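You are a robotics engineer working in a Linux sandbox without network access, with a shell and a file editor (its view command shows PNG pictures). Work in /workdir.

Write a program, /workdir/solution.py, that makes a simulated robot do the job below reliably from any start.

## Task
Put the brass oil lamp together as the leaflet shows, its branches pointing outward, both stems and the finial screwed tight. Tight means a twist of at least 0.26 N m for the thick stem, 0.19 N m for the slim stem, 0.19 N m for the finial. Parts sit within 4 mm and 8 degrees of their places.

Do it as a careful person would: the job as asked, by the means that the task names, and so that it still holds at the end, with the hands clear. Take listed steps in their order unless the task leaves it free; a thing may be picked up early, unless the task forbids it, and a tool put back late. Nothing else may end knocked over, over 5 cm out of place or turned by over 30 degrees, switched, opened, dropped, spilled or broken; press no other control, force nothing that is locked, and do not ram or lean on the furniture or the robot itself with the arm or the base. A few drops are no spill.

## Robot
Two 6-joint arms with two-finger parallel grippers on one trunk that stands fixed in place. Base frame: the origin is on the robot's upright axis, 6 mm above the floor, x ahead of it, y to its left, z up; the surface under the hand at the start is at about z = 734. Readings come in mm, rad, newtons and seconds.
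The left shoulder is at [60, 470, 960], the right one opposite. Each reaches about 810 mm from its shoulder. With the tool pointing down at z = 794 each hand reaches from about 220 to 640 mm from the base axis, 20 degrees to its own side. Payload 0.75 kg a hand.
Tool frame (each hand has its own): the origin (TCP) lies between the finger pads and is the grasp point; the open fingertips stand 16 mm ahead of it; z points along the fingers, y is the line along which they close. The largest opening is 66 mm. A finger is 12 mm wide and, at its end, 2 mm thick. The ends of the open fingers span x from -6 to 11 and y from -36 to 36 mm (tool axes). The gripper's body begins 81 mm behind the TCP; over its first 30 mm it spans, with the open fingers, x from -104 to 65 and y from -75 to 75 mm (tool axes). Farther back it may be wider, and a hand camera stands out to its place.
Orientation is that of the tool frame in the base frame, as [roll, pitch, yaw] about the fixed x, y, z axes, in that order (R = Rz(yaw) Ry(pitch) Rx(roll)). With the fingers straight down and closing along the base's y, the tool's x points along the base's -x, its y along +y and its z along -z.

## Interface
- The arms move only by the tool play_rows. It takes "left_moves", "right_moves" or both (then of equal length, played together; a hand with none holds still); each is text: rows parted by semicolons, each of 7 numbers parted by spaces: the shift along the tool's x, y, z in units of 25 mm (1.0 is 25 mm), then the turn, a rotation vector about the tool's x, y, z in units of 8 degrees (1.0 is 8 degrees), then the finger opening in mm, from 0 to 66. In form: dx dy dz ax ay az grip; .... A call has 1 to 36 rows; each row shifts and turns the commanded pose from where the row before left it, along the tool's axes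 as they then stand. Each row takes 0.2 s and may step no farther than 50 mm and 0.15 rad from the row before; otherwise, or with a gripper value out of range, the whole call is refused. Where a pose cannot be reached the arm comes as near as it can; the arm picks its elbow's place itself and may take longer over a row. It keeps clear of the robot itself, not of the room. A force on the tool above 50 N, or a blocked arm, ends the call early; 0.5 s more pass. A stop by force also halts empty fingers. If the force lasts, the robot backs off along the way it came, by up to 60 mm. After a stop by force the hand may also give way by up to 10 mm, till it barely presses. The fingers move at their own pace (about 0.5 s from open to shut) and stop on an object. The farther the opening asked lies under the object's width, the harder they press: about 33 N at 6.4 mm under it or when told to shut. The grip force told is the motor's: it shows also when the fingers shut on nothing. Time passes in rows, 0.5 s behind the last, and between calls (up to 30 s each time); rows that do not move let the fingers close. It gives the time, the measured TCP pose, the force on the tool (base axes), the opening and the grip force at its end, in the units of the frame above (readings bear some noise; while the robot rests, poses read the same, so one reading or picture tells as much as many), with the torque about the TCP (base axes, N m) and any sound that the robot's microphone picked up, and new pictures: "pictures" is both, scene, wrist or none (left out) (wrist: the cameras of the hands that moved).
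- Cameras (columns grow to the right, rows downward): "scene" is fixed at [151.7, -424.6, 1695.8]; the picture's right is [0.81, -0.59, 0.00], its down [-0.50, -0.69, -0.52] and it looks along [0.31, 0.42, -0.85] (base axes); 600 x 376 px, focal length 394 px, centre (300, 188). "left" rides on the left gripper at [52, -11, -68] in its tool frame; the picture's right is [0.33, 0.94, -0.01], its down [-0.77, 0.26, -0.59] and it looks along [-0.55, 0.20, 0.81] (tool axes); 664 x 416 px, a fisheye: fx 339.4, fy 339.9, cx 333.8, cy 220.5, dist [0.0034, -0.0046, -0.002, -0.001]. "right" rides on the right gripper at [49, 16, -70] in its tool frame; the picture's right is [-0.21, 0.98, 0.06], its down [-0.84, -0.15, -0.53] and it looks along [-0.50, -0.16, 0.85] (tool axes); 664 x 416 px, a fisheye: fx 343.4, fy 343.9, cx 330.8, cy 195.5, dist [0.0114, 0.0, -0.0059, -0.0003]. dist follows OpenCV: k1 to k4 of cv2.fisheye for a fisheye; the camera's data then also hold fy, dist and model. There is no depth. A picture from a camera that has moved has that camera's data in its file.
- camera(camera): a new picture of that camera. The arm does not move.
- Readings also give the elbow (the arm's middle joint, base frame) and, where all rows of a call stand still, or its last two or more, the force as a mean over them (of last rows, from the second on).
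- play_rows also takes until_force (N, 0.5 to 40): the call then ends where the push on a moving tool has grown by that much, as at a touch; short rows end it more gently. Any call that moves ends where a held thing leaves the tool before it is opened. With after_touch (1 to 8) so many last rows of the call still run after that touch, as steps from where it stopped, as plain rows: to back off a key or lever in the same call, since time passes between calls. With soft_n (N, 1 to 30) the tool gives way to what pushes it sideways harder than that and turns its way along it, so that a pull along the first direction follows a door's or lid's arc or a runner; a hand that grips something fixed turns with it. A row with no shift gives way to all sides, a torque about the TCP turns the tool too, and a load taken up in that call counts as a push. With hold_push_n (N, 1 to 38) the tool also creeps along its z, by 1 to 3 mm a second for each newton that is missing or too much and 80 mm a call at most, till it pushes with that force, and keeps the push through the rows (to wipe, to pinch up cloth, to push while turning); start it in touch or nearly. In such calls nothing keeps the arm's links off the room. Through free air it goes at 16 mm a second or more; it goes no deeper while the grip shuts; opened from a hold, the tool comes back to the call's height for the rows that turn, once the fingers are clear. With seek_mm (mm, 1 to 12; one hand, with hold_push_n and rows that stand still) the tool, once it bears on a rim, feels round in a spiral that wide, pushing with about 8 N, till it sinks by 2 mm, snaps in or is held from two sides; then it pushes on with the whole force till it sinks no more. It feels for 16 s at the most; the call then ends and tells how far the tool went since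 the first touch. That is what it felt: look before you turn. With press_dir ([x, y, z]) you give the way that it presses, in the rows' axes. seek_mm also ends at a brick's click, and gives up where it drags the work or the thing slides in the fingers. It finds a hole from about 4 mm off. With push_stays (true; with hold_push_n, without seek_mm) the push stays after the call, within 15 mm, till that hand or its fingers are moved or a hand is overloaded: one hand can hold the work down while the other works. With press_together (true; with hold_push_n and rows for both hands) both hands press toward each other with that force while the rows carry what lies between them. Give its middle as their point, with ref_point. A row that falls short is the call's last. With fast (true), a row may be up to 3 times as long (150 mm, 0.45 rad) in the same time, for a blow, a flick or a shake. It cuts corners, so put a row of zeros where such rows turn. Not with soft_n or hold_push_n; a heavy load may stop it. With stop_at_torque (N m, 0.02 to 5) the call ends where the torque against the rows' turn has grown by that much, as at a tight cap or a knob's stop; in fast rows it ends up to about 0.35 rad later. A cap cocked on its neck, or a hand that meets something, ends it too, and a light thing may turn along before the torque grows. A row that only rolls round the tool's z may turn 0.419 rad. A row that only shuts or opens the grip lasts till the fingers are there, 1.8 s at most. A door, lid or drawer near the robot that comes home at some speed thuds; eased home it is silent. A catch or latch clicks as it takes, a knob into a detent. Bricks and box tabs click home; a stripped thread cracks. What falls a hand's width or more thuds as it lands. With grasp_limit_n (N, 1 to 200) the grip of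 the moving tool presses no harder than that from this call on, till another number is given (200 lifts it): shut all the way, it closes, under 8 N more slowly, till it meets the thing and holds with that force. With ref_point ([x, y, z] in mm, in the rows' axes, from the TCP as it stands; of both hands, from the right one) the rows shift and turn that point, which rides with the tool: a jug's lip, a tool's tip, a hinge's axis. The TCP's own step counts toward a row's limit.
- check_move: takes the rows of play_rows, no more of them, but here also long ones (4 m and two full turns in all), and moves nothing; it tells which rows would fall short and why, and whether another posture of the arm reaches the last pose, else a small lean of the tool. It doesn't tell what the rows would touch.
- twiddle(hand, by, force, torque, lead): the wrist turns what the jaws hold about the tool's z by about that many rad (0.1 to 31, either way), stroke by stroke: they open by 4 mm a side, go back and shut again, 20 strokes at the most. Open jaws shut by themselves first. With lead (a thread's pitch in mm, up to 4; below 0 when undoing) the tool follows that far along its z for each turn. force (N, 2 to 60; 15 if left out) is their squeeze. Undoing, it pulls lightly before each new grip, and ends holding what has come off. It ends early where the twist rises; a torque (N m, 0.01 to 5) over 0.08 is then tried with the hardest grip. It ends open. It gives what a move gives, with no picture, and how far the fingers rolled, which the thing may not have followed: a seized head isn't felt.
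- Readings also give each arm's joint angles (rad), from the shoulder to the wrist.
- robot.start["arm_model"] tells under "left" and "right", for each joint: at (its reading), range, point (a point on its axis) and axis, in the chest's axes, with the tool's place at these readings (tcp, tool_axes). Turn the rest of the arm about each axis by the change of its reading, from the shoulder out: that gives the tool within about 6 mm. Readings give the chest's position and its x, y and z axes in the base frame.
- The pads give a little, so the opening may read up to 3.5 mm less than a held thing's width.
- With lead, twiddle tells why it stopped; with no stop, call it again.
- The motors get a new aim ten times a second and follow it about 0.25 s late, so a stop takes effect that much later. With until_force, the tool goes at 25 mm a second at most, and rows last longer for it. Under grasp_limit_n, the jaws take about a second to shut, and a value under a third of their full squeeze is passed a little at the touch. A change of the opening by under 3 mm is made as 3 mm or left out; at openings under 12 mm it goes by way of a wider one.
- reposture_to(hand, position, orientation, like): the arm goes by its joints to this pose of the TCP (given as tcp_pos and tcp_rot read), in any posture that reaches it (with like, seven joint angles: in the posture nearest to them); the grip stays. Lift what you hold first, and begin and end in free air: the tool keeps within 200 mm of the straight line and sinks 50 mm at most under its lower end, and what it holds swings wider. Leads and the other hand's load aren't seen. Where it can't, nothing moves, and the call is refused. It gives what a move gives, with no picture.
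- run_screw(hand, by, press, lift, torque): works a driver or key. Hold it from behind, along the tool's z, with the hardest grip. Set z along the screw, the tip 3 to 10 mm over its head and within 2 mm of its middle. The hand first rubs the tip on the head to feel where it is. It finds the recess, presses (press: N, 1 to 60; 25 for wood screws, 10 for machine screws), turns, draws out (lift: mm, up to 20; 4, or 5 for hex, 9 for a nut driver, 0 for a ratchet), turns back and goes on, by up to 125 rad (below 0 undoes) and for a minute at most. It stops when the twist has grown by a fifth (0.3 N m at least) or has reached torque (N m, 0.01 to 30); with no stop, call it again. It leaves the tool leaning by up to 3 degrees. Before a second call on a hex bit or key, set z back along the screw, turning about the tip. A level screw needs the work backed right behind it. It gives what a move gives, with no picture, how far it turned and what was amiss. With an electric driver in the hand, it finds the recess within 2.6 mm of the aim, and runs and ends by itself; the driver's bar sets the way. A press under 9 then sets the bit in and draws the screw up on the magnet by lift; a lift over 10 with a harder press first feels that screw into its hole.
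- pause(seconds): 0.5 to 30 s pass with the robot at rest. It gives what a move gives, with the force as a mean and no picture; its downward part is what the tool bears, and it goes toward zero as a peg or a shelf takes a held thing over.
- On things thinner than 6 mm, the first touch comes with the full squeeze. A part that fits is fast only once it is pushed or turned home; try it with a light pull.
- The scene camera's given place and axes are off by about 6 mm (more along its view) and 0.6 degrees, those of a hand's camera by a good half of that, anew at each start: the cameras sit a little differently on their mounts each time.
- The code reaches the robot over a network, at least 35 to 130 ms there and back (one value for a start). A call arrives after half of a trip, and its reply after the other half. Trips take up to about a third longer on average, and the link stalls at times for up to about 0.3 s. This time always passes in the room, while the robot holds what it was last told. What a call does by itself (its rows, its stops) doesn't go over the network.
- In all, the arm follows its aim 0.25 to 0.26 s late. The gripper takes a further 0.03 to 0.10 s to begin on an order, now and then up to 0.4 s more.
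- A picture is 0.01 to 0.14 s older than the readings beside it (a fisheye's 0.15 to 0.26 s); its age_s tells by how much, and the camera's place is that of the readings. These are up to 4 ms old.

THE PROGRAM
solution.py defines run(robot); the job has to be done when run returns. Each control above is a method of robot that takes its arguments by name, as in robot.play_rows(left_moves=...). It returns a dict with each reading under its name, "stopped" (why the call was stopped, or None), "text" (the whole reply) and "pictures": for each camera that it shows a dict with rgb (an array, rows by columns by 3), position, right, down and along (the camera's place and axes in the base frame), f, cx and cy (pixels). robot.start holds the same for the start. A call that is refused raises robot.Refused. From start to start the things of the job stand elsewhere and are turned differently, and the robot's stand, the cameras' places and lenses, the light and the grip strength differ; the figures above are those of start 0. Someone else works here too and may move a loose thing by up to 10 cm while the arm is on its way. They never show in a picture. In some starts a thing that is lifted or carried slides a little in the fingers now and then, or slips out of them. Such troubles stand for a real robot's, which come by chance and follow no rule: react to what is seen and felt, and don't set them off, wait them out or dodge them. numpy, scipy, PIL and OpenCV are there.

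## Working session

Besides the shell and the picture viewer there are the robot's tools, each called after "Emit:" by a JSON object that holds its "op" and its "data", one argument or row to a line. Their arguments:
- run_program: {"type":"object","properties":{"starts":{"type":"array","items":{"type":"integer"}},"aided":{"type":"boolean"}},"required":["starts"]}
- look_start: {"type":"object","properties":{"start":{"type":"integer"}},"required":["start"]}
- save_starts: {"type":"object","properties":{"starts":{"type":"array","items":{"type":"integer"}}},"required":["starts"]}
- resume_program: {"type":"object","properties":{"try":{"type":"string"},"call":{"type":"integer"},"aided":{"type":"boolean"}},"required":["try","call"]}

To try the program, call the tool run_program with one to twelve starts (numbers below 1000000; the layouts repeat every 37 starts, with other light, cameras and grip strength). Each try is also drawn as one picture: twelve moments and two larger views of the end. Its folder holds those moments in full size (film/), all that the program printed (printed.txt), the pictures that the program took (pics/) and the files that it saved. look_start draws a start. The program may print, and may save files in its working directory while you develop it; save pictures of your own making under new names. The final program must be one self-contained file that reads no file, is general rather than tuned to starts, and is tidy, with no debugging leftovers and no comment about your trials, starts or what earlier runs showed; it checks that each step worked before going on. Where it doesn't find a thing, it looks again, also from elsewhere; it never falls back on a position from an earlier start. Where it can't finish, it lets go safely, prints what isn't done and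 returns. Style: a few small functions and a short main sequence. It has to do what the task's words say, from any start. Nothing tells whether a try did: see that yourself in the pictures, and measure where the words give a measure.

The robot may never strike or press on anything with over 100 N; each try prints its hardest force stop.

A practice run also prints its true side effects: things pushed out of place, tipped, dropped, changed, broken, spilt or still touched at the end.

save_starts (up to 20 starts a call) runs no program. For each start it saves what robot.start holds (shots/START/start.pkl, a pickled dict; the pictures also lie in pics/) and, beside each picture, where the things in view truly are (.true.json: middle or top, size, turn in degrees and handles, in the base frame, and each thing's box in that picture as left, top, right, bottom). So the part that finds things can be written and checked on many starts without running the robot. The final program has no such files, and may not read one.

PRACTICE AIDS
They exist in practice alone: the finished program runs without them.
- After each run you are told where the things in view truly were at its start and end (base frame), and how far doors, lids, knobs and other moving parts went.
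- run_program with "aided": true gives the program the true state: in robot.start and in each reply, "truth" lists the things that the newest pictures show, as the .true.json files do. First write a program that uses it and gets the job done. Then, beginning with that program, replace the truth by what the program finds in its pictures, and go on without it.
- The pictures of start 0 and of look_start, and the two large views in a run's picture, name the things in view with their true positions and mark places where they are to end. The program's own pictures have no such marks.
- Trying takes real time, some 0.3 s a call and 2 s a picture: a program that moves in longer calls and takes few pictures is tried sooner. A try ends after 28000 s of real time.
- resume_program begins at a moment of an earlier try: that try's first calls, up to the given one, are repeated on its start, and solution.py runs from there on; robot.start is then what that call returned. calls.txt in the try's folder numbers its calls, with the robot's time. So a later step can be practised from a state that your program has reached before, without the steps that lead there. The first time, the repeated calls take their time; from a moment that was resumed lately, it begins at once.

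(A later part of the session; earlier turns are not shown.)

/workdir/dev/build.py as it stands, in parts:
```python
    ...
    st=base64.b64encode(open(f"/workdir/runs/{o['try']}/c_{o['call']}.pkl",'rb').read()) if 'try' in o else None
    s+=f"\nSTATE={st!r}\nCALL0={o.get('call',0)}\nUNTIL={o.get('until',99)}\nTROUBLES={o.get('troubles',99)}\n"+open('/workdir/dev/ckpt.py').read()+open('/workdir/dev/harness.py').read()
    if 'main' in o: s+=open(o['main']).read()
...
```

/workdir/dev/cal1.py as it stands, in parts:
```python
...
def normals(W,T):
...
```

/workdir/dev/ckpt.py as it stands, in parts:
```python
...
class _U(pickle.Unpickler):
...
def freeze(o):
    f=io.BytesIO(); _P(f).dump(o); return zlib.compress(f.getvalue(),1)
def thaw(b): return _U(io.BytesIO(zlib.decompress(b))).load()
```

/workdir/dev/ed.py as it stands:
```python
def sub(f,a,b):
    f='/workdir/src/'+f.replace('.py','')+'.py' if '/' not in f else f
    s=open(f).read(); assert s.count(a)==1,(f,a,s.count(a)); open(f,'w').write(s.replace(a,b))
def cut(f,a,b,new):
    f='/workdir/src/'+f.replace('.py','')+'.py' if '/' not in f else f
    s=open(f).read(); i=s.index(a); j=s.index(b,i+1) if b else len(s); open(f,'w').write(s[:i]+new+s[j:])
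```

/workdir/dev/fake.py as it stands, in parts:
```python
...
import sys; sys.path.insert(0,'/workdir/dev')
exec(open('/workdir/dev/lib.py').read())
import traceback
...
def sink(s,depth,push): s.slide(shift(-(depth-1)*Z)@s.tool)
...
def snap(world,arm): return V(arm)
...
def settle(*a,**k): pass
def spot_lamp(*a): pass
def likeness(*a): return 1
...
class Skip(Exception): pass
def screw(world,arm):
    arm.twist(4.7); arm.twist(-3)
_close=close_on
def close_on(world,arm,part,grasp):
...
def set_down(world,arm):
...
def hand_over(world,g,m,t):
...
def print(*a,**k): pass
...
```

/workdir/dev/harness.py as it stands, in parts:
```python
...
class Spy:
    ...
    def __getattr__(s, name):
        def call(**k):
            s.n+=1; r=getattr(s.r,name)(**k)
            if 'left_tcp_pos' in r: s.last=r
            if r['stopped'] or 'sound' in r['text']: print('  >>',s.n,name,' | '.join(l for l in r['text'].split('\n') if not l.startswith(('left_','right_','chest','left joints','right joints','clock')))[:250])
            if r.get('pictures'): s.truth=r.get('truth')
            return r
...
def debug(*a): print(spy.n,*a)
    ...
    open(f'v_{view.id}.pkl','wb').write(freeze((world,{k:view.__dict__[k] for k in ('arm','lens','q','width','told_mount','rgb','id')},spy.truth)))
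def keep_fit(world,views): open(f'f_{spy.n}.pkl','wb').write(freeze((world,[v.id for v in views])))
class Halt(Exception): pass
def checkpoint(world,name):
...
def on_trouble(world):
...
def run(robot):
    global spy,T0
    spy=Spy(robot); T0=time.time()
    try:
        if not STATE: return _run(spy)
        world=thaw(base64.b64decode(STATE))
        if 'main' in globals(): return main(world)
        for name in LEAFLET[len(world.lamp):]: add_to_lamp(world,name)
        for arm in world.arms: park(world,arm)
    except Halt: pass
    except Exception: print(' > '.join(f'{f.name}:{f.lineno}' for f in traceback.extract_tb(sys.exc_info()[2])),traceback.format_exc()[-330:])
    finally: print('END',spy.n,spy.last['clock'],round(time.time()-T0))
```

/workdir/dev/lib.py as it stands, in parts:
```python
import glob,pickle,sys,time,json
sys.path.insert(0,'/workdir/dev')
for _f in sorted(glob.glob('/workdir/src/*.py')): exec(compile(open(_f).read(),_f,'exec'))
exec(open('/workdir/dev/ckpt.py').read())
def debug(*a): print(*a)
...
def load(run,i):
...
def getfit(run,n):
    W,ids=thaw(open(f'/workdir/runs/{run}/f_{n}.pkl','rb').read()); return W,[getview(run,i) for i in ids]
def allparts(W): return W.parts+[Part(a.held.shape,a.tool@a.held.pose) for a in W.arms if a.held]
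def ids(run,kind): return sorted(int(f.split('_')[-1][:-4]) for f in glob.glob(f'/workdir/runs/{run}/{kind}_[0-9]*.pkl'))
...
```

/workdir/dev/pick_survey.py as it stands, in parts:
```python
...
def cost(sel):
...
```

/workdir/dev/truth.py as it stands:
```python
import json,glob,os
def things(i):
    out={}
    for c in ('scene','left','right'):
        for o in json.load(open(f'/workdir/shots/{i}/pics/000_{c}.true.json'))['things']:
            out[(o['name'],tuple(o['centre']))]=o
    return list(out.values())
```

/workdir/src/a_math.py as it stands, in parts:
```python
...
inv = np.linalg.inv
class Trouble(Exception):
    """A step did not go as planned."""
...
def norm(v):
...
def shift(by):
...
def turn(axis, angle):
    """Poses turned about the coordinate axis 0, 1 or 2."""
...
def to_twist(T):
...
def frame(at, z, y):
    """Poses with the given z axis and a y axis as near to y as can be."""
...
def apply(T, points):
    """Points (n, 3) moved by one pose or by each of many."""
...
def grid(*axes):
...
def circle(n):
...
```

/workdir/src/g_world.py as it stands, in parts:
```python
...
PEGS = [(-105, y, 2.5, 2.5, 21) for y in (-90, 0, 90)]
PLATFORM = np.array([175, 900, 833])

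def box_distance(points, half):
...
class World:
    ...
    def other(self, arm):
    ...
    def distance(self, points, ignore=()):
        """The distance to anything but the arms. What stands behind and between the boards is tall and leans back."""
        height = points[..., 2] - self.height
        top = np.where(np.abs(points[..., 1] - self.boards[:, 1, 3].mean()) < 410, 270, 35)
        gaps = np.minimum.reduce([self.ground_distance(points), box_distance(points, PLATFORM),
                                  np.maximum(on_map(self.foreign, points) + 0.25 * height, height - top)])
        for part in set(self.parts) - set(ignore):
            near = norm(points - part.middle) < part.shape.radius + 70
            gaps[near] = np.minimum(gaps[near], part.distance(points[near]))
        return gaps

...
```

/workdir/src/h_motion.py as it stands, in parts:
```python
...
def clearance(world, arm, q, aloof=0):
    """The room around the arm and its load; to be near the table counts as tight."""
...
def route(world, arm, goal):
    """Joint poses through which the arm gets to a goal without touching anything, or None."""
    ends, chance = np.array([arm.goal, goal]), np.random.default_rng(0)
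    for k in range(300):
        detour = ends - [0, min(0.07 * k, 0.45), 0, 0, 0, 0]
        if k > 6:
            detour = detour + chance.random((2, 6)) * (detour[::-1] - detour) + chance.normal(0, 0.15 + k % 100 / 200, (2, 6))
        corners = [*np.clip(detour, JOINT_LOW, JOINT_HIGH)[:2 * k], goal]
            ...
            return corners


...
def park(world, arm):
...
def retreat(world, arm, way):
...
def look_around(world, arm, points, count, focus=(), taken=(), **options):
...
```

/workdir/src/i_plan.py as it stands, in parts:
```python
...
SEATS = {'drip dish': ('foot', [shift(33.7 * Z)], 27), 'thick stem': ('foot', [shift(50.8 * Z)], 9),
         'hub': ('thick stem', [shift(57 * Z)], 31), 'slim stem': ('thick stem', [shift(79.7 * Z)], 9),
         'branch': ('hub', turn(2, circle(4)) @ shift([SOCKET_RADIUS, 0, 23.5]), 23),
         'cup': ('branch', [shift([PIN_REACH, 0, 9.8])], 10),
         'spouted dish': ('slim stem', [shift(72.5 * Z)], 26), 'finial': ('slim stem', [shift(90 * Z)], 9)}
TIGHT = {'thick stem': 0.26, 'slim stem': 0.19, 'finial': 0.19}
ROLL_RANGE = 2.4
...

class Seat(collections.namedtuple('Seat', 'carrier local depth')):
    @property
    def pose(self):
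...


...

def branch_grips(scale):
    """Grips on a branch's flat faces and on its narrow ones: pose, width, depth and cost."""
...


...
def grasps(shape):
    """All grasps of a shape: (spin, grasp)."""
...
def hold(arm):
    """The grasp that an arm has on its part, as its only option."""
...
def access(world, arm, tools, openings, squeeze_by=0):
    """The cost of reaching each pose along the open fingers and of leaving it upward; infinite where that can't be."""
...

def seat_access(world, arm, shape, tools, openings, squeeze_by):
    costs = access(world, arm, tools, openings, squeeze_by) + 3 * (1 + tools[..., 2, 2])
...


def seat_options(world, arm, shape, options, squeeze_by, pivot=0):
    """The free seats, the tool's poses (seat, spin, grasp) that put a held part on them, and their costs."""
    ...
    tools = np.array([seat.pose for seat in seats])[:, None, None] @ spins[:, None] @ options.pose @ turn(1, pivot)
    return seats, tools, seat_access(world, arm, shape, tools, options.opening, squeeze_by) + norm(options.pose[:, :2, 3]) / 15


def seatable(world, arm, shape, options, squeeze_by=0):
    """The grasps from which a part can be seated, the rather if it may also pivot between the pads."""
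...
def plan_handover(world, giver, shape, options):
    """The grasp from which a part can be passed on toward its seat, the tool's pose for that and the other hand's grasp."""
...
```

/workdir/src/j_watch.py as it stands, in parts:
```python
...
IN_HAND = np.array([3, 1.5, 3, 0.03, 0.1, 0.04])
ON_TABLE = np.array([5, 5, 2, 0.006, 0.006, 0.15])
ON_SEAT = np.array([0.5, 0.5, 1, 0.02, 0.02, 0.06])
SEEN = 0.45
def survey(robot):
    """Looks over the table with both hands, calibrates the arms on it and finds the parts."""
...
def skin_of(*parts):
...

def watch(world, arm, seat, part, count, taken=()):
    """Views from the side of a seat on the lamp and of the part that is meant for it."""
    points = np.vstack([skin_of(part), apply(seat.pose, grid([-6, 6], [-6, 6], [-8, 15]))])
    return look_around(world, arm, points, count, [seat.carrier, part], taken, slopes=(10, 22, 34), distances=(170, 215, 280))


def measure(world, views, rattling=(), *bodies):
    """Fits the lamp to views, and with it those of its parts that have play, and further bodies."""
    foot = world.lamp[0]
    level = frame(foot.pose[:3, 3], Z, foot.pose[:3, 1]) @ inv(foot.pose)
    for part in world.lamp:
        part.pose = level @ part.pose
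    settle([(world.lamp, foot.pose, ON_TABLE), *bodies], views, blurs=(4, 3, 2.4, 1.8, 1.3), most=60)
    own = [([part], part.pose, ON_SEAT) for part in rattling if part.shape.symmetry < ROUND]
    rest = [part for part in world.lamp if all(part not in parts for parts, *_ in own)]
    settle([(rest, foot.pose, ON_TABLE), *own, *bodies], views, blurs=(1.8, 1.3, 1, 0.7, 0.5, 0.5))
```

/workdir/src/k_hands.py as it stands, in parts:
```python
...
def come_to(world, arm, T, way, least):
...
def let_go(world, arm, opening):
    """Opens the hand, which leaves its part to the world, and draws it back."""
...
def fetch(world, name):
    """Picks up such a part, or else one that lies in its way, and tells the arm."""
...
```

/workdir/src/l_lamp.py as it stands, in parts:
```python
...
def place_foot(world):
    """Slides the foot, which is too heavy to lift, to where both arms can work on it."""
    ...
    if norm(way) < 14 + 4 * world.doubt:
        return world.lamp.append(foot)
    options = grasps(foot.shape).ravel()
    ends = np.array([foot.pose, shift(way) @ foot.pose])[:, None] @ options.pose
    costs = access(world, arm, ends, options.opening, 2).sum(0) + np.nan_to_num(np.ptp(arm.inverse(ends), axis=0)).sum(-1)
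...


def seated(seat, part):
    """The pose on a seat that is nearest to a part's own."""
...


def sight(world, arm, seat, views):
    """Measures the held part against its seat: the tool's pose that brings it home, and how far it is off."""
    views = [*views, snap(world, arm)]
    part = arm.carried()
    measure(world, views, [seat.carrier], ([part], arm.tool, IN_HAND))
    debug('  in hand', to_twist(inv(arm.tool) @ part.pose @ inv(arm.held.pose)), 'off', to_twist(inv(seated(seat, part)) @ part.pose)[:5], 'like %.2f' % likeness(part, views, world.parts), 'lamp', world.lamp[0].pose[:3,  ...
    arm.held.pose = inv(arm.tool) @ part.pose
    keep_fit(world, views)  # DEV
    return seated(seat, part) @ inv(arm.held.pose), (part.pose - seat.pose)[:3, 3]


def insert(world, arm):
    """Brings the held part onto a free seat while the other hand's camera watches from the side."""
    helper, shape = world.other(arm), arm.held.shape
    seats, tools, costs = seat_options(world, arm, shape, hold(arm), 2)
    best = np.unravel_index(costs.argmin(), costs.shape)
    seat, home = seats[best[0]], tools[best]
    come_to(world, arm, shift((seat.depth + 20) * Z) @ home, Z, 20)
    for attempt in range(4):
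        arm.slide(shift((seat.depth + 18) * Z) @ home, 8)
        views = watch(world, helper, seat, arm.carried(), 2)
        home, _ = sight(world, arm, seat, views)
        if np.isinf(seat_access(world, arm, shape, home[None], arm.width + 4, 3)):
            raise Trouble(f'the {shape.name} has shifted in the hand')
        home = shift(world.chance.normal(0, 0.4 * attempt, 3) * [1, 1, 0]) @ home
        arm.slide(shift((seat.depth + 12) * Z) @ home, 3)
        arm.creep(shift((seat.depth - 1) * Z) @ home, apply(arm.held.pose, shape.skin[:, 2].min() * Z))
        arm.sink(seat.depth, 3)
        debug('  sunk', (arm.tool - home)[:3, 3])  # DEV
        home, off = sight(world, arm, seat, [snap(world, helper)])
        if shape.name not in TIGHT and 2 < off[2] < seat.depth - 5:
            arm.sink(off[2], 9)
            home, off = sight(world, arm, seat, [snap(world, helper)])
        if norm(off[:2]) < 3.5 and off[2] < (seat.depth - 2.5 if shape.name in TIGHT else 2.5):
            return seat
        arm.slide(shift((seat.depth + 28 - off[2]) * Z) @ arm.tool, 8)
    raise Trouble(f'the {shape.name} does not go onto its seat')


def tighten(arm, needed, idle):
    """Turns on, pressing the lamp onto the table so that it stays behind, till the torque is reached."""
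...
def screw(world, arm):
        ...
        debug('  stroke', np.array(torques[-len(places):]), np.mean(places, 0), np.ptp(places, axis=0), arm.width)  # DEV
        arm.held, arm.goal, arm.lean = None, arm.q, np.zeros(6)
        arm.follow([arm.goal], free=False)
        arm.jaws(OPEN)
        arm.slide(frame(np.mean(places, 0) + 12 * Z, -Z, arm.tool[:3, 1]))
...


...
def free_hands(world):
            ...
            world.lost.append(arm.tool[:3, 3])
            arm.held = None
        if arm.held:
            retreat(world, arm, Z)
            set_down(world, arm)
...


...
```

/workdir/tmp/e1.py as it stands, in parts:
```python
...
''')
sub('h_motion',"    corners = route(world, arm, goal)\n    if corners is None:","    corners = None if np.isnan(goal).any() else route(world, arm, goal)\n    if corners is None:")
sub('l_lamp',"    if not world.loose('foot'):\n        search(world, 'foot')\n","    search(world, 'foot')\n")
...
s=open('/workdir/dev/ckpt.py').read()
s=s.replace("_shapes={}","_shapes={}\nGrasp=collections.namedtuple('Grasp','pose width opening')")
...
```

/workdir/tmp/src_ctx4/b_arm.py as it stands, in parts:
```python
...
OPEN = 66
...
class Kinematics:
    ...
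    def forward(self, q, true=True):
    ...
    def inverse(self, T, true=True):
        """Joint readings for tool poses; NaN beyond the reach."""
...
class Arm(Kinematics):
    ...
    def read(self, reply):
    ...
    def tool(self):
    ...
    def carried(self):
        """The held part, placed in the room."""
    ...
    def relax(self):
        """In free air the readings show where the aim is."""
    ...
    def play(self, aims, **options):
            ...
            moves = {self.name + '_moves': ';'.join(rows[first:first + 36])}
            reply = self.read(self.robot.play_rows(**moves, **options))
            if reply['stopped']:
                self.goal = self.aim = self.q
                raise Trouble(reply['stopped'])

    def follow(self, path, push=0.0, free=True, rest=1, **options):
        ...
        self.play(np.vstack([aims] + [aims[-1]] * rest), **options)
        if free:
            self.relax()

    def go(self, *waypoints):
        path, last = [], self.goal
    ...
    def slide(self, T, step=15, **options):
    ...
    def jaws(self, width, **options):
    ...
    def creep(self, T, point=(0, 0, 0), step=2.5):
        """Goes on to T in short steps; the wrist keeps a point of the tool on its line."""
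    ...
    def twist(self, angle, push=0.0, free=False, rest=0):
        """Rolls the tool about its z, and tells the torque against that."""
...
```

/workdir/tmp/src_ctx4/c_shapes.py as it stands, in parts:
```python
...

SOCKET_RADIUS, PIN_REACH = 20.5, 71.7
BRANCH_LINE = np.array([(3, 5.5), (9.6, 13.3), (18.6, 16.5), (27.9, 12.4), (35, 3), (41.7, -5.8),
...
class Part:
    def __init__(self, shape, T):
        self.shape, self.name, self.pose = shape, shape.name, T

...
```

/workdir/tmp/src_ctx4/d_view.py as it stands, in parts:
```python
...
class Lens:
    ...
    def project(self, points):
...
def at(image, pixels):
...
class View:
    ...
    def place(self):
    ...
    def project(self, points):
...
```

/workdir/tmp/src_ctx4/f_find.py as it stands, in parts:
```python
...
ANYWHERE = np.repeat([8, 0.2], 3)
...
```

View /workdir/tmp/sf.png

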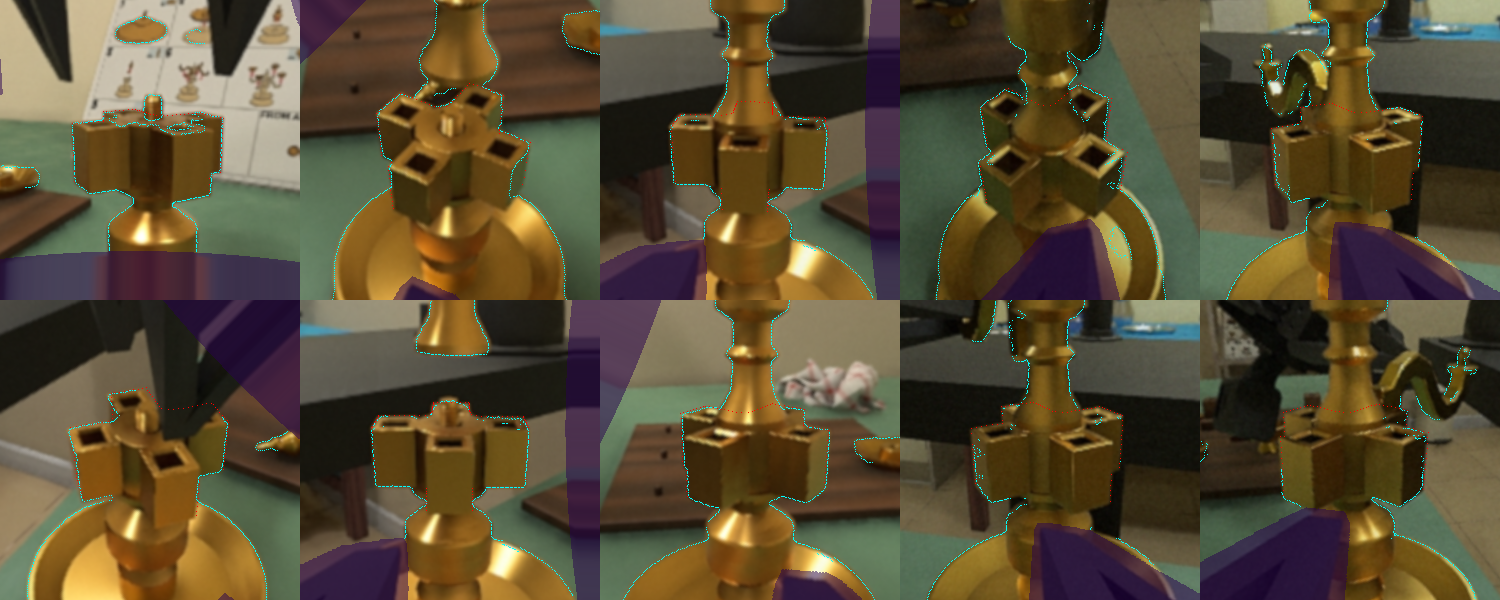

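```bash
cd /workdir && rm -rf tmp/src_ctx5 && cp -r src tmp/src_ctx5 && cat > tmp/e.py <<'E'
import sys; sys.path.insert(0,'/workdir/dev')
from ed import *
sub('b_arm',"""            reply = self.read(self.robot.play_rows(**moves, **options))
            if reply['stopped']:
                self.goal = self.aim = self.q
                raise Trouble(reply['stopped'])
""","""            reply = self.read(self.robot.play_rows(**moves, **options))
            if reply['stopped'] or 'out of reach' in reply['text']:
                self.goal = self.aim = self.q
                raise Trouble(reply['stopped'] or 'out of reach')
""")
sub('b_arm',"""        if free:
            self.relax()

    def go(""","""        if free and norm((self.tool - self.forward(self.goal))[:3, 3]) > 30:
            self.give_way()
            self.relax()
            raise Trouble('the arm is held up')
        if free:
            self.relax()

    def give_way(self):
        \"\"\"Stays where the arm is, without pressing on anything.\"\"\"
        self.goal, self.lean = self.q, np.zeros(6)
        self.follow([self.goal], free=False)

    def go(""")
sub('c_shapes',"self.shape, self.name, self.pose = shape, shape.name, T","self.shape, self.name, self.pose, self.seat = shape, shape.name, T, None")
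sub('g_world',"PLATFORM = np.array([175, 900, 833])","PLATFORM, MAST = np.array([175, 900, 833]), np.array([230, 260, 2000])")
sub('g_world',"""box_distance(points, PLATFORM),
                                  np.maximum(""","""box_distance(points, PLATFORM), box_distance(points + 300 * X, MAST),
                                  1000 - np.abs(points[..., 1]), np.maximum(""")
sub('h_motion',"0.15 + k % 100 / 200","0.15 + k % 100 / 300")
sub('i_plan',"turn(2, circle(4)) @ shift([SOCKET_RADIUS, 0, 23.5]), 23)","turn(2, circle(4)) @ shift([21.1, 0, 23.5]) @ turn(1, 0.03), 23)")
sub('c_shapes',"SOCKET_RADIUS, PIN_REACH = 20.5, 71.7","PIN_REACH = 71.7")
cut('i_plan',"class Seat(","def branch_grips",'''class Seat(collections.namedtuple('Seat', 'carrier name number')):
    @property
    def pose(self):
        T = SEATS[self.name][1][self.number]
        return self.carrier.pose @ pose(T[:3, :3], self.carrier.shape.scale * T[:3, 3])

    @property
    def depth(self):
        return self.carrier.shape.scale * SEATS[self.name][2]

    def home(self, part):
        """The pose on the seat that is nearest to a part's own."""
        local = inv(self.pose) @ part.pose
        return self.pose @ turn(2, np.arctan2(local[1, 0] - local[0, 1], local[0, 0] + local[1, 1]) * (part.shape.symmetry > 1))


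def free_seats(world, name):
    carrier, places, _ = SEATS[name]
    seats = [Seat(part, name, number) for part in world.lamp if part.name == carrier for number in range(len(places))]
    return [seat for seat in seats if all(seat != part.seat for part in world.lamp)]


''')
cut('i_plan',"def seat_access","def seat_options","")
sub('i_plan',"""    return seats, tools, seat_access(world, arm, shape, tools, options.opening, squeeze_by) + norm(options.pose[:, :2, 3]) / 15
""","""    costs = access(world, arm, tools, options.opening, squeeze_by)
    return seats, tools, costs + 3 * (1 + tools[..., 2, 2]) + norm(options.pose[:, :2, 3]) / 15
""")
sub('j_watch',"ON_SEAT = np.array([0.5, 0.5, 1, 0.02, 0.02, 0.06])","ON_SEAT = np.array([0.5, 0.6, 0.5, 0.03, 0.02, 0.02])")
cut('j_watch',"def spot_lamp",None,'''def watch(world, arm, seat, part, count, taken=()):
    """Views from the side of a seat on the lamp and of the part that is meant for it."""
    points = np.vstack([skin_of(part), apply(seat.pose, grid([-6, 6], [-6, 6], [-8, 15]))])
    return look_around(world, arm, points, count, [seat.carrier, part], taken, slopes=(10, 22, 34), distances=(170, 215, 280))


def measure(world, views, rattling=(), *bodies):
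    """Fits the lamp to views, and with it further bodies and those of some parts that have play in their seats."""
    foot, apart = world.lamp[0], [part for parts, *_ in bodies for part in parts]
    foot.pose = frame(foot.pose[:3, 3], Z, foot.pose[:3, 1])
    lamp = [part for part in world.lamp if part not in apart]
    for part in lamp[1:]:
        part.pose = part.seat.home(part)
    settle([(lamp, foot.pose, ON_TABLE), *bodies], views, blurs=(4, 3, 2.4, 1.8, 1.3), most=60)
    own = [([part], part.pose, ON_SEAT) for part in rattling if part.name == 'branch']
    lamp = [part for part in lamp if all(part not in parts for parts, *_ in own)]
    settle([(lamp, foot.pose, ON_TABLE), *own, *bodies], views, blurs=(1.8, 1.3, 1, 0.7, 0.5, 0.5))


def move_lamp(world, views, moves, scores):
    move = moves[np.argmax(scores)]
    for part in world.lamp:
        part.pose = move @ part.pose
    measure(world, views)


def spot_lamp(world, views):
    """Shifts and turns the lamp to where the views show it."""
    column = world.lamp[:5]
    points = np.vstack([apply(part.pose, part.shape.skin[:60] - part.shape.normals[:60]) for part in column])
    steps = grid(*[np.arange(-112, 113, 4)] * 2, [0])
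    marks = np.array([at(view.marks, view.project(steps[:, None] + points)) for view in views])
    move_lamp(world, views, shift(steps), np.minimum(marks, 3 * marks).mean((0, 2)) - norm(steps) / 1000)
    turns = column[0].pose @ turn(2, np.linspace(-0.8, 0.8, 17)) @ inv(column[0].pose)
    lamps = [[Part(part.shape, T @ part.pose) for part in world.lamp] for T in turns]
    move_lamp(world, views, turns, [sum(likeness(part, views, lamp) for part in lamp if part.shape.symmetry < 5) for lamp in lamps])
''')
sub('k_hands',"""    arm.held, arm.goal, arm.lean = None, arm.q, np.zeros(6)
    arm.follow([arm.goal], free=False)
""","""    arm.held = None
    arm.give_way()
""")
sub('l_lamp',"""        return world.lamp.append(foot)
""","""        world.lamp.append(foot)
        return foot
""")
cut('l_lamp',"def seated",None,'''def sight(world, arm, seat, views):
    """Measures the held part against its seat: the tool's pose that brings it home, and how far it is off."""
    views = [*views, snap(world, arm)]
    part = arm.carried()
    measure(world, views, [seat.carrier], ([part], arm.tool, IN_HAND))
    debug('  in hand', to_twist(inv(arm.tool) @ part.pose @ inv(arm.held.pose)), 'off', to_twist(inv(seat.home(part)) @ part.pose)[:5], 'like %.2f %.2f' % tuple(likeness(p, views, [part, *world.parts]) for p in (part, seat.carrier)), 'lamp', world.lamp[0].pose[:3, 3])  # DEV
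    keep_fit(world, views, part)  # DEV
    if min(likeness(either, views, [part, *world.parts]) for either in (part, seat.carrier)) < -0.1:
        spot_lamp(world, views)
        raise Trouble(f'the {part.name} or its seat is not where it was')
    arm.held.pose = inv(arm.tool) @ part.pose
    return seat.home(part) @ inv(arm.held.pose), (part.pose - seat.pose)[:3, 3]


def insert(world, arm):
    """Brings the held part onto a free seat while the other hand's camera watches from the side."""
    helper, shape = world.other(arm), arm.held.shape
    seats, tools, costs = seat_options(world, arm, shape, hold(arm), 2)
    best = np.unravel_index(costs.argmin(), costs.shape)
    seat, home = seats[best[0]], tools[best]
    come_to(world, arm, shift((seat.depth + 20) * Z) @ home, Z, 20)
    for attempt in range(4):
        arm.slide(shift((seat.depth + 18) * Z) @ home, 8)
        home, _ = sight(world, arm, seat, watch(world, helper, seat, arm.carried(), 2))
        if np.isinf(access(world, arm, home[None], arm.width + 4, 3)):
            raise Trouble(f'the {shape.name} has shifted in the hand')
        home = shift(world.chance.normal(0, 0.4 * attempt, 3) * [1, 1, 0]) @ home
        arm.slide(shift((seat.depth + 12) * Z) @ home, 3)
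        arm.creep(shift((seat.depth - 1) * Z) @ home, apply(arm.held.pose, shape.skin[:, 2].min() * Z))
        arm.sink(seat.depth, 3)
        debug('  sunk', (arm.tool - home)[:3, 3], 'lean %.0f' % np.degrees(np.arccos(-0.9999 * home[2, 2])))  # DEV
        home, off = sight(world, arm, seat, [snap(world, helper)])
        if shape.name not in TIGHT and 2 < off[2] < seat.depth - 5:
            arm.sink(off[2], 9)
            home, off = sight(world, arm, seat, [snap(world, helper)])
        if norm(off[:2]) < 3.5 and off[2] < (seat.depth - 2.5 if shape.name in TIGHT else 2.5):
            return seat
        arm.slide(shift((seat.depth + 28 - off[2]) * Z) @ arm.tool, 8)
    raise Trouble(f'the {shape.name} does not go onto its seat')


def inspect(world, part):
    """Tells how high a part of the lamp sits over its seat. If it is not there, it counts as loose again."""
    arm, seat, views = world.builder, part.seat, []
    park(world, world.other(arm))
    for count in 2, 1:
        part.pose = seat.home(part)
        views = watch(world, arm, seat, part, count, views)
        spot_lamp(world, views)
        measure(world, views, [seat.carrier], ([part], part.pose, ANYWHERE / 2))
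        off, score = to_twist(inv(seat.home(part)) @ part.pose), likeness(part, views, world.parts)
        debug('  inspect', part.name, off, round(score, 2), 'lamp', world.lamp[0].pose[:3, 3])  # DEV
        keep_fit(world, views)  # DEV
        if score > 0.1 and norm(off[:2]) < 3.5 and norm(off[3:5]) < 0.14 and off[2] < (seat.depth if part.name in TIGHT else 3):
            part.pose = seat.home(part)
            return off[2]
    world.lamp.remove(part)
    raise Trouble(f'the {part.name} does not sit on its seat')


def grip_upright(world, part, roll):
    """Closes the nearer hand from above on a part of the lamp, its wrist rolled about so far."""
    arm, table = world.builder, grasps(part.shape)
    options = table[:, table.cost[0].argmin()].copy()
    options.pose, options.opening = shift(3 * Z) @ options.pose, OPEN
    grasp = options[np.abs(arm.inverse(part.pose @ options.pose)[:, 5] * arm.signs[5] - roll).argmin()]
    park(world, world.other(arm))
    come_to(world, arm, part.pose @ grasp.pose, Z, 60)
    close_on(world, arm, part, grasp)
    return arm, (part.pose @ grasp.pose)[2, 3]


def tighten(arm, needed, idle):
    """Turns on, pressing the lamp onto the table so that it stays behind, and tells whether the torque was reached."""
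    for push in 8, 18, 30:
        arm.twist(0.15, push)
        torque = np.mean([arm.twist(0.02, push) for _ in range(4)]) - idle
        debug('  tighten', push, round(torque, 2), round(idle, 2))  # DEV
        if torque < 0.1 or torque > needed + 0.13:
            break
    return torque > needed


def screw(world, part):
    """Screws a part of the lamp down in strokes until it is tight."""
    arm, height = grip_upright(world, part, -ROLL_RANGE)
    width, torques = arm.width, [0.1] * 3
    for _ in range(12):
        places = []
        while arm.roll < ROLL_RANGE - 0.5:
            torques.append(arm.twist(0.6, 3))
            places.append(arm.tool[:3, 3])
            if torques[-1] > np.median(torques) + 0.13 and arm.roll < ROLL_RANGE - 0.5:
                debug('  stroke', np.array(torques[-len(places):]))  # DEV
                if tighten(arm, TIGHT[part.name], np.median(torques)):
                    return let_go(world, arm, OPEN)
        debug('  stroke', np.array(torques[-len(places):]), np.mean(places, 0), np.ptp(places, axis=0), arm.width)  # DEV
        axis = np.array([*np.mean(places, 0)[:2], height])
        arm.give_way()
        arm.jaws(OPEN)
        arm.slide(frame(axis + 12 * Z, -Z, arm.tool[:3, 1]))
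        arm.twist(-ROLL_RANGE - arm.roll, free=True)
        arm.creep(frame(axis, -Z, arm.tool[:3, 1]), step=3)
        arm.jaws(0)
        if abs(arm.width - width) > 3:
            raise Trouble(f'the {part.name} has left its stud')
    raise Trouble(f'the {part.name} does not get tight')


def turn_lamp(world):
    """Turns the lamp by its slim stem if a socket points straight away from the arm, whose wrist can't turn so far."""
    arm, hub, stem = world.builder, *world.lamp[3:5]
    away = (hub.middle - arm.shoulder) @ hub.pose[:3, :2]
    angle = (np.pi / 4 - np.arctan2(away[1], away[0])) % (np.pi / 2)
    if abs(angle - np.pi / 4) < 0.42:
        grip_upright(world, stem, 0)
        arm.twist(angle)
        let_go(world, arm, OPEN)
        for part in world.lamp:
            part.pose = shift(stem.middle) @ turn(2, -angle) @ shift(-stem.middle) @ part.pose
        spot_lamp(world, watch(world, arm, hub.seat, hub, 2))
        debug('  turned', round(angle, 2), np.arctan2(*((hub.middle - arm.shoulder) @ hub.pose[:3, :2])[::-1]) % (np.pi / 2))  # DEV


def can_seat(world, arm, name):
    return arm.held.name == name and len(seatable(world, arm, arm.held.shape, hold(arm), 2))


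def mount(world, name):
    """Takes a part to its seat and returns it or, if it can't get there as it is held, takes it to a better place."""
    if name == 'branch':
        turn_lamp(world)
    arm = fetch(world, name)
    for _ in range(2):
        if arm.held.name == name and not can_seat(world, arm, name) and (plan := plan_handover(world, arm, arm.held.shape, hold(arm))):
            arm = hand_over(world, arm, *plan[1:])
    if not can_seat(world, arm, name):
        return set_down(world, arm)
    seat = insert(world, arm)
    part = let_go(world, arm, arm.grasp.opening)
    part.seat = seat
    world.lamp.append(part)
    return part


def secure(world, part):
    """Makes sure that a part sits on its seat, and screws it tight if it has a thread."""
    if part.seat:
        inspect(world, part)
    if part.name in TIGHT:
        screw(world, part)
        if inspect(world, part) > 2.5:
            raise Trouble(f'the {part.name} is not down yet')


def free_hands(world):
    """After a trouble, sets down what the hands still hold and notes where they lost something."""
    for arm in sorted(world.arms, key=lambda arm: bool(arm.held)):
        if arm.held and arm.width < arm.grasp.width - 3:
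            world.lost.append(arm.tool[:3, 3])
            arm.held = None
        if arm.held:
            retreat(world, arm, Z)
            set_down(world, arm)
        elif arm.grip < OPEN:
            let_go(world, arm, min(arm.width + 12, OPEN))
        elif clearance(world, arm, arm.q) < 12:
            retreat(world, arm, -arm.tool[:3, 2])


def put_in_place(world, name, part=None):
    for attempt in range(10):
        world.doubt = attempt // 2
        checkpoint(world, name)  # DEV
        try:
            free_hands(world)
            if part not in world.lamp:
                part = place_foot(world) if name == 'foot' else mount(world, name)
            if part in world.lamp:
                return secure(world, part)
        except (Trouble, ValueError) as trouble:
            print(f'{name}: {trouble}; trying again')
            on_trouble(world)  # DEV
    raise Trouble(f'the {name} could not be put in its place')


LEAFLET = ['foot', 'drip dish', 'thick stem', 'hub', 'slim stem', *['branch'] * 4, *['cup'] * 4, 'spouted dish', 'finial']


def run(robot):
    world = survey(robot)
    try:
        for name in LEAFLET:
            put_in_place(world, name)
    except Trouble as trouble:
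        print(f'Stopped, as {trouble}. Not done:', ', '.join(LEAFLET[len(world.lamp):]))
    free_hands(world)
    for arm in world.arms:
        park(world, arm)
''')
sub('/workdir/dev/harness.py',"""def keep_fit(world,views): open(f'f_{spy.n}.pkl','wb').write(freeze((world,[v.id for v in views])))""",
"""def keep_fit(world,views,part=None):
    world.fitted=part; open(f'f_{spy.n}.pkl','wb').write(freeze((world,[v.id for v in views]))); world.fitted=None""")
sub('/workdir/dev/harness.py',"add_to_lamp","put_in_place")
sub('/workdir/dev/harness.py',"if r['stopped'] or 'sound' in r['text']:","if r['stopped'] or 'sound' in r['text'] or 'out of reach' in r['text']:")
sub('/workdir/dev/lib.py',"def allparts(W): return W.parts+[","def allparts(W): return W.parts+[W.fitted] if getattr(W,'fitted',None) else W.parts+[")
sub('/workdir/dev/ckpt.py',"def thaw(b): return _U(io.BytesIO(zlib.decompress(b))).load()","""def thaw(b):
    o=_U(io.BytesIO(zlib.decompress(b))).load(); W=o[0] if isinstance(o,tuple) else o
    if isinstance(W,World) and any(not hasattr(p,'seat') for p in W.parts):
        for p in W.parts: p.seat=None
        for p in W.lamp[1:]: p.seat=min(free_seats(W,p.name),key=lambda s:norm((s.pose-p.pose)[:3,3]))
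    return o""")
E
python3 tmp/e.py && cd dev && cat > t1.py <<'E'
from lib import *
rng=np.random.default_rng(1)
for run in ('024_start0','025_start0','026_start0','028_start0'):
  for n in ids(run,'f'):
    W,V=getfit(run,n)
    if any(a.held for a in W.arms): continue
    measure(W,V); P=[p.pose.copy() for p in W.lamp]; out=[]; t=time.time()
    for d,a in ((0,0),(25,.3),(95,.7)):
        M=shift(d*turn(2,rng.random()*6.3)[:3,0])@P[0]@turn(2,a)@inv(P[0])
        for p,T in zip(W.lamp,P): p.pose=M@T
        spot_lamp(W,V); k=3 if len(P)>3 else 0; e=to_twist(inv(P[k])@W.lamp[k].pose); out+=[norm(e[:3]),e[5]*(k>0)]
    print(run,n,len(W.lamp),np.array(out),'%.1fs'%((time.time()-t)/3))
E
python3 t1.py
```

```text
024_start0 176 1 [ 0. -0.  0. -0.  0. -0.] 0.0s
024_start0 358 2 [ 0.02 -0.    0.02 -0.    0.02 -0.  ] 0.1s
024_start0 419 3 [ 0.03 -0.    0.03 -0.    0.03 -0.  ] 0.1s
024_start0 596 4 [ 0.02 -0.    0.02  0.    0.03  1.57] 0.2s
025_start0 651 5 [ 0.09 -0.01  0.03 -0.    0.13 -0.01] 0.3s
025_start0 762 6 [0.02 0.   0.03 0.   0.02 0.  ] 0.4s
026_start0 842 7 [ 0.09  0.    0.03 -0.    0.07  0.  ] 0.5s
028_start0 948 8 [0.02 0.   0.01 0.   0.38 1.57] 0.6s
028_start0 1002 9 [0.01 0.   0.01 0.   0.01 0.  ] 0.8s
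028_start0 1055 10 [ 0.01 -0.    0.01 -0.    0.02 -0.  ] 0.8s
028_start0 1109 11 [ 0.02  0.    0.   -0.    0.03  0.  ] 0.8s
028_start0 1158 12 [ 0.05  0.    0.06 -0.    0.03  0.  ] 0.8s
```

```bash
cd /workdir && cat > tmp/e.py <<'E'
import sys; sys.path.insert(0,'/workdir/dev')
from ed import *
F='/workdir/dev/fake.py'
sub(F,"add_to_lamp","put_in_place")
sub(F,"""def screw(world,arm):
    arm.twist(4.7); arm.twist(-3)""","""def screw(world,part):
    arm,_=grip_upright(world,part,-ROLL_RANGE); arm.twist(4.7); arm.twist(-3); let_go(world,arm,OPEN)""")
cut(F,"    if part in world.lamp:\n        hub","_sd=","")
E
python3 tmp/e.py; cat dev/fake.sh; cd dev; (python3 fake.py 0 5 9 & python3 fake.py 6 11 13; wait)
```

```text
export OMP_NUM_THREADS=1 OPENBLAS_NUM_THREADS=1
cd /workdir; python3 dev/fake.py 0 1 2 3 4 5 6 7 8 > tmp/o1 2>&1 & python3 dev/fake.py 9 10 11 12 13 14 15 16 17 > tmp/o2 2>&1; wait; cat tmp/o1 tmp/o2
6 d=[495, 714] | fo: l50 | fo: | dr: l30 I40 | th: l40@28 I50 l0@30 | hu: l36 I40 | sl: l30@49 I60 l0@50 | br: r38@19 I32 | br: r14@17 S7(450,-90) | br: l37@41 I32 | br: r26@30 S90(450,-89) | br: r0@68 H16/110 l39@17 I2 | br: r20@0!-1 H12/110 l81@17 I2 | cu: r30 I31 | cu: r50 I50 | cu: r60 I60 | cu: r0 H4/110 l73 I92 | sp: l11 I11 | fi: l57@14!-4 I60 l0@14 n=930 sim=1580 cpu=52s
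0 d=[492, 627] | fo: l23 | fo: | dr: l0 I0 | th: l51@29 I40 l0@31 | hu: l0 I0 | sl: l40@51 I50 l0@52 | br: l0@52 r21@71 H17/110 l32@18 I2 | br: r3@71 H18/110 l31@18 I2 | br: r3@71 H18/110 l31@18 I2 | br: r3@73 H18/110 l50@18 I2 | cu: r0 I2 | cu: r23 I22 | cu: r40 I40 | cu: r23 H3/170 l48 I92 | sp: l0 I0 | fi: l44@14 I60 l0@14 n=935 sim=1615 cpu=58s
5 d=[640, 496] | fo: r23 | fo: | dr: r0 I0 | th: l30@30 I60 r0@32 | hu: r22@21 S7(539,-570) | hu: r30 I30 | sl: r41@55 I50 r0@53 | br: r0@53 l38@17 I32 | br: r8@18 I3 | br: r25@17 I32 | br: l2@66!-0 I90 | cu: l0 I2 | cu: l30 I30 | cu: l50 I50 | cu: l0 H8/170 r51 I92 | sp: r0 I0 | fi: l41@11 I60 r0@14 n=870 sim=1455 cpu=43s
11 d=[495, 642] | fo: l23 | fo: | dr: l0 I0 | th: l49@30 I40 l0@32 | hu: l0 I0 | sl: l31@52 I60 l0@53 | br: l0@53 r25@17 I32 | br: r41@17 I47 | br: r4@72 H18/110 l51@18 I2 | br: r27@37!-4 H5/110 l46@18 I2 | cu: r0 I2 | cu: r30 I30 | cu: r50 I50 | cu: r0 H6/110 l56 I92 | sp: l0 I0 | fi: l48@11 I50 l0@14 n=889 sim=1533 cpu=50s
13 d=[687, 493] | fo: r50 | fo: | dr: l40 I40 | th: l49@27 I40 r0@30 | hu: l40 I40 | sl: l40@48 I50 r0@50 | br: r0@50 r24@33 I74 | br: r2@16 I90 | br: r3@36 H11/110 l70@71 H37/110 r49@16 I17 | br: - | cu: r0 I2 | cu: r0 I2 | cu: r11 I10 | cu: r23 I21 | sp: l40 I40 | fi: l30@10 I70 r0@13 n=814 sim=1404 cpu=28s
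9 d=[669, 497] | fo: r30 | fo: | dr: l25 I40 | th: l40@28 I50 r0@30 | hu: l40 I40 | sl: l51@48 I40 r0@50 | br: r7@17 I1 | br: r21@64 I81 | br: r20@68!0 S90(510,-660) | br: r40@0 H15/110 l45@64 I83 | br: - | cu: r0 I2 | cu: r0 I2 | cu: r11 I10 | cu: r23 I21 | sp: l40 I40 | fi: l25@13 I80 r0@14 n=799 sim=1321 cpu=33s
```

```bash
cd /workdir; python3 dev/build.py troubles=5
```

```text
1925 lines
```

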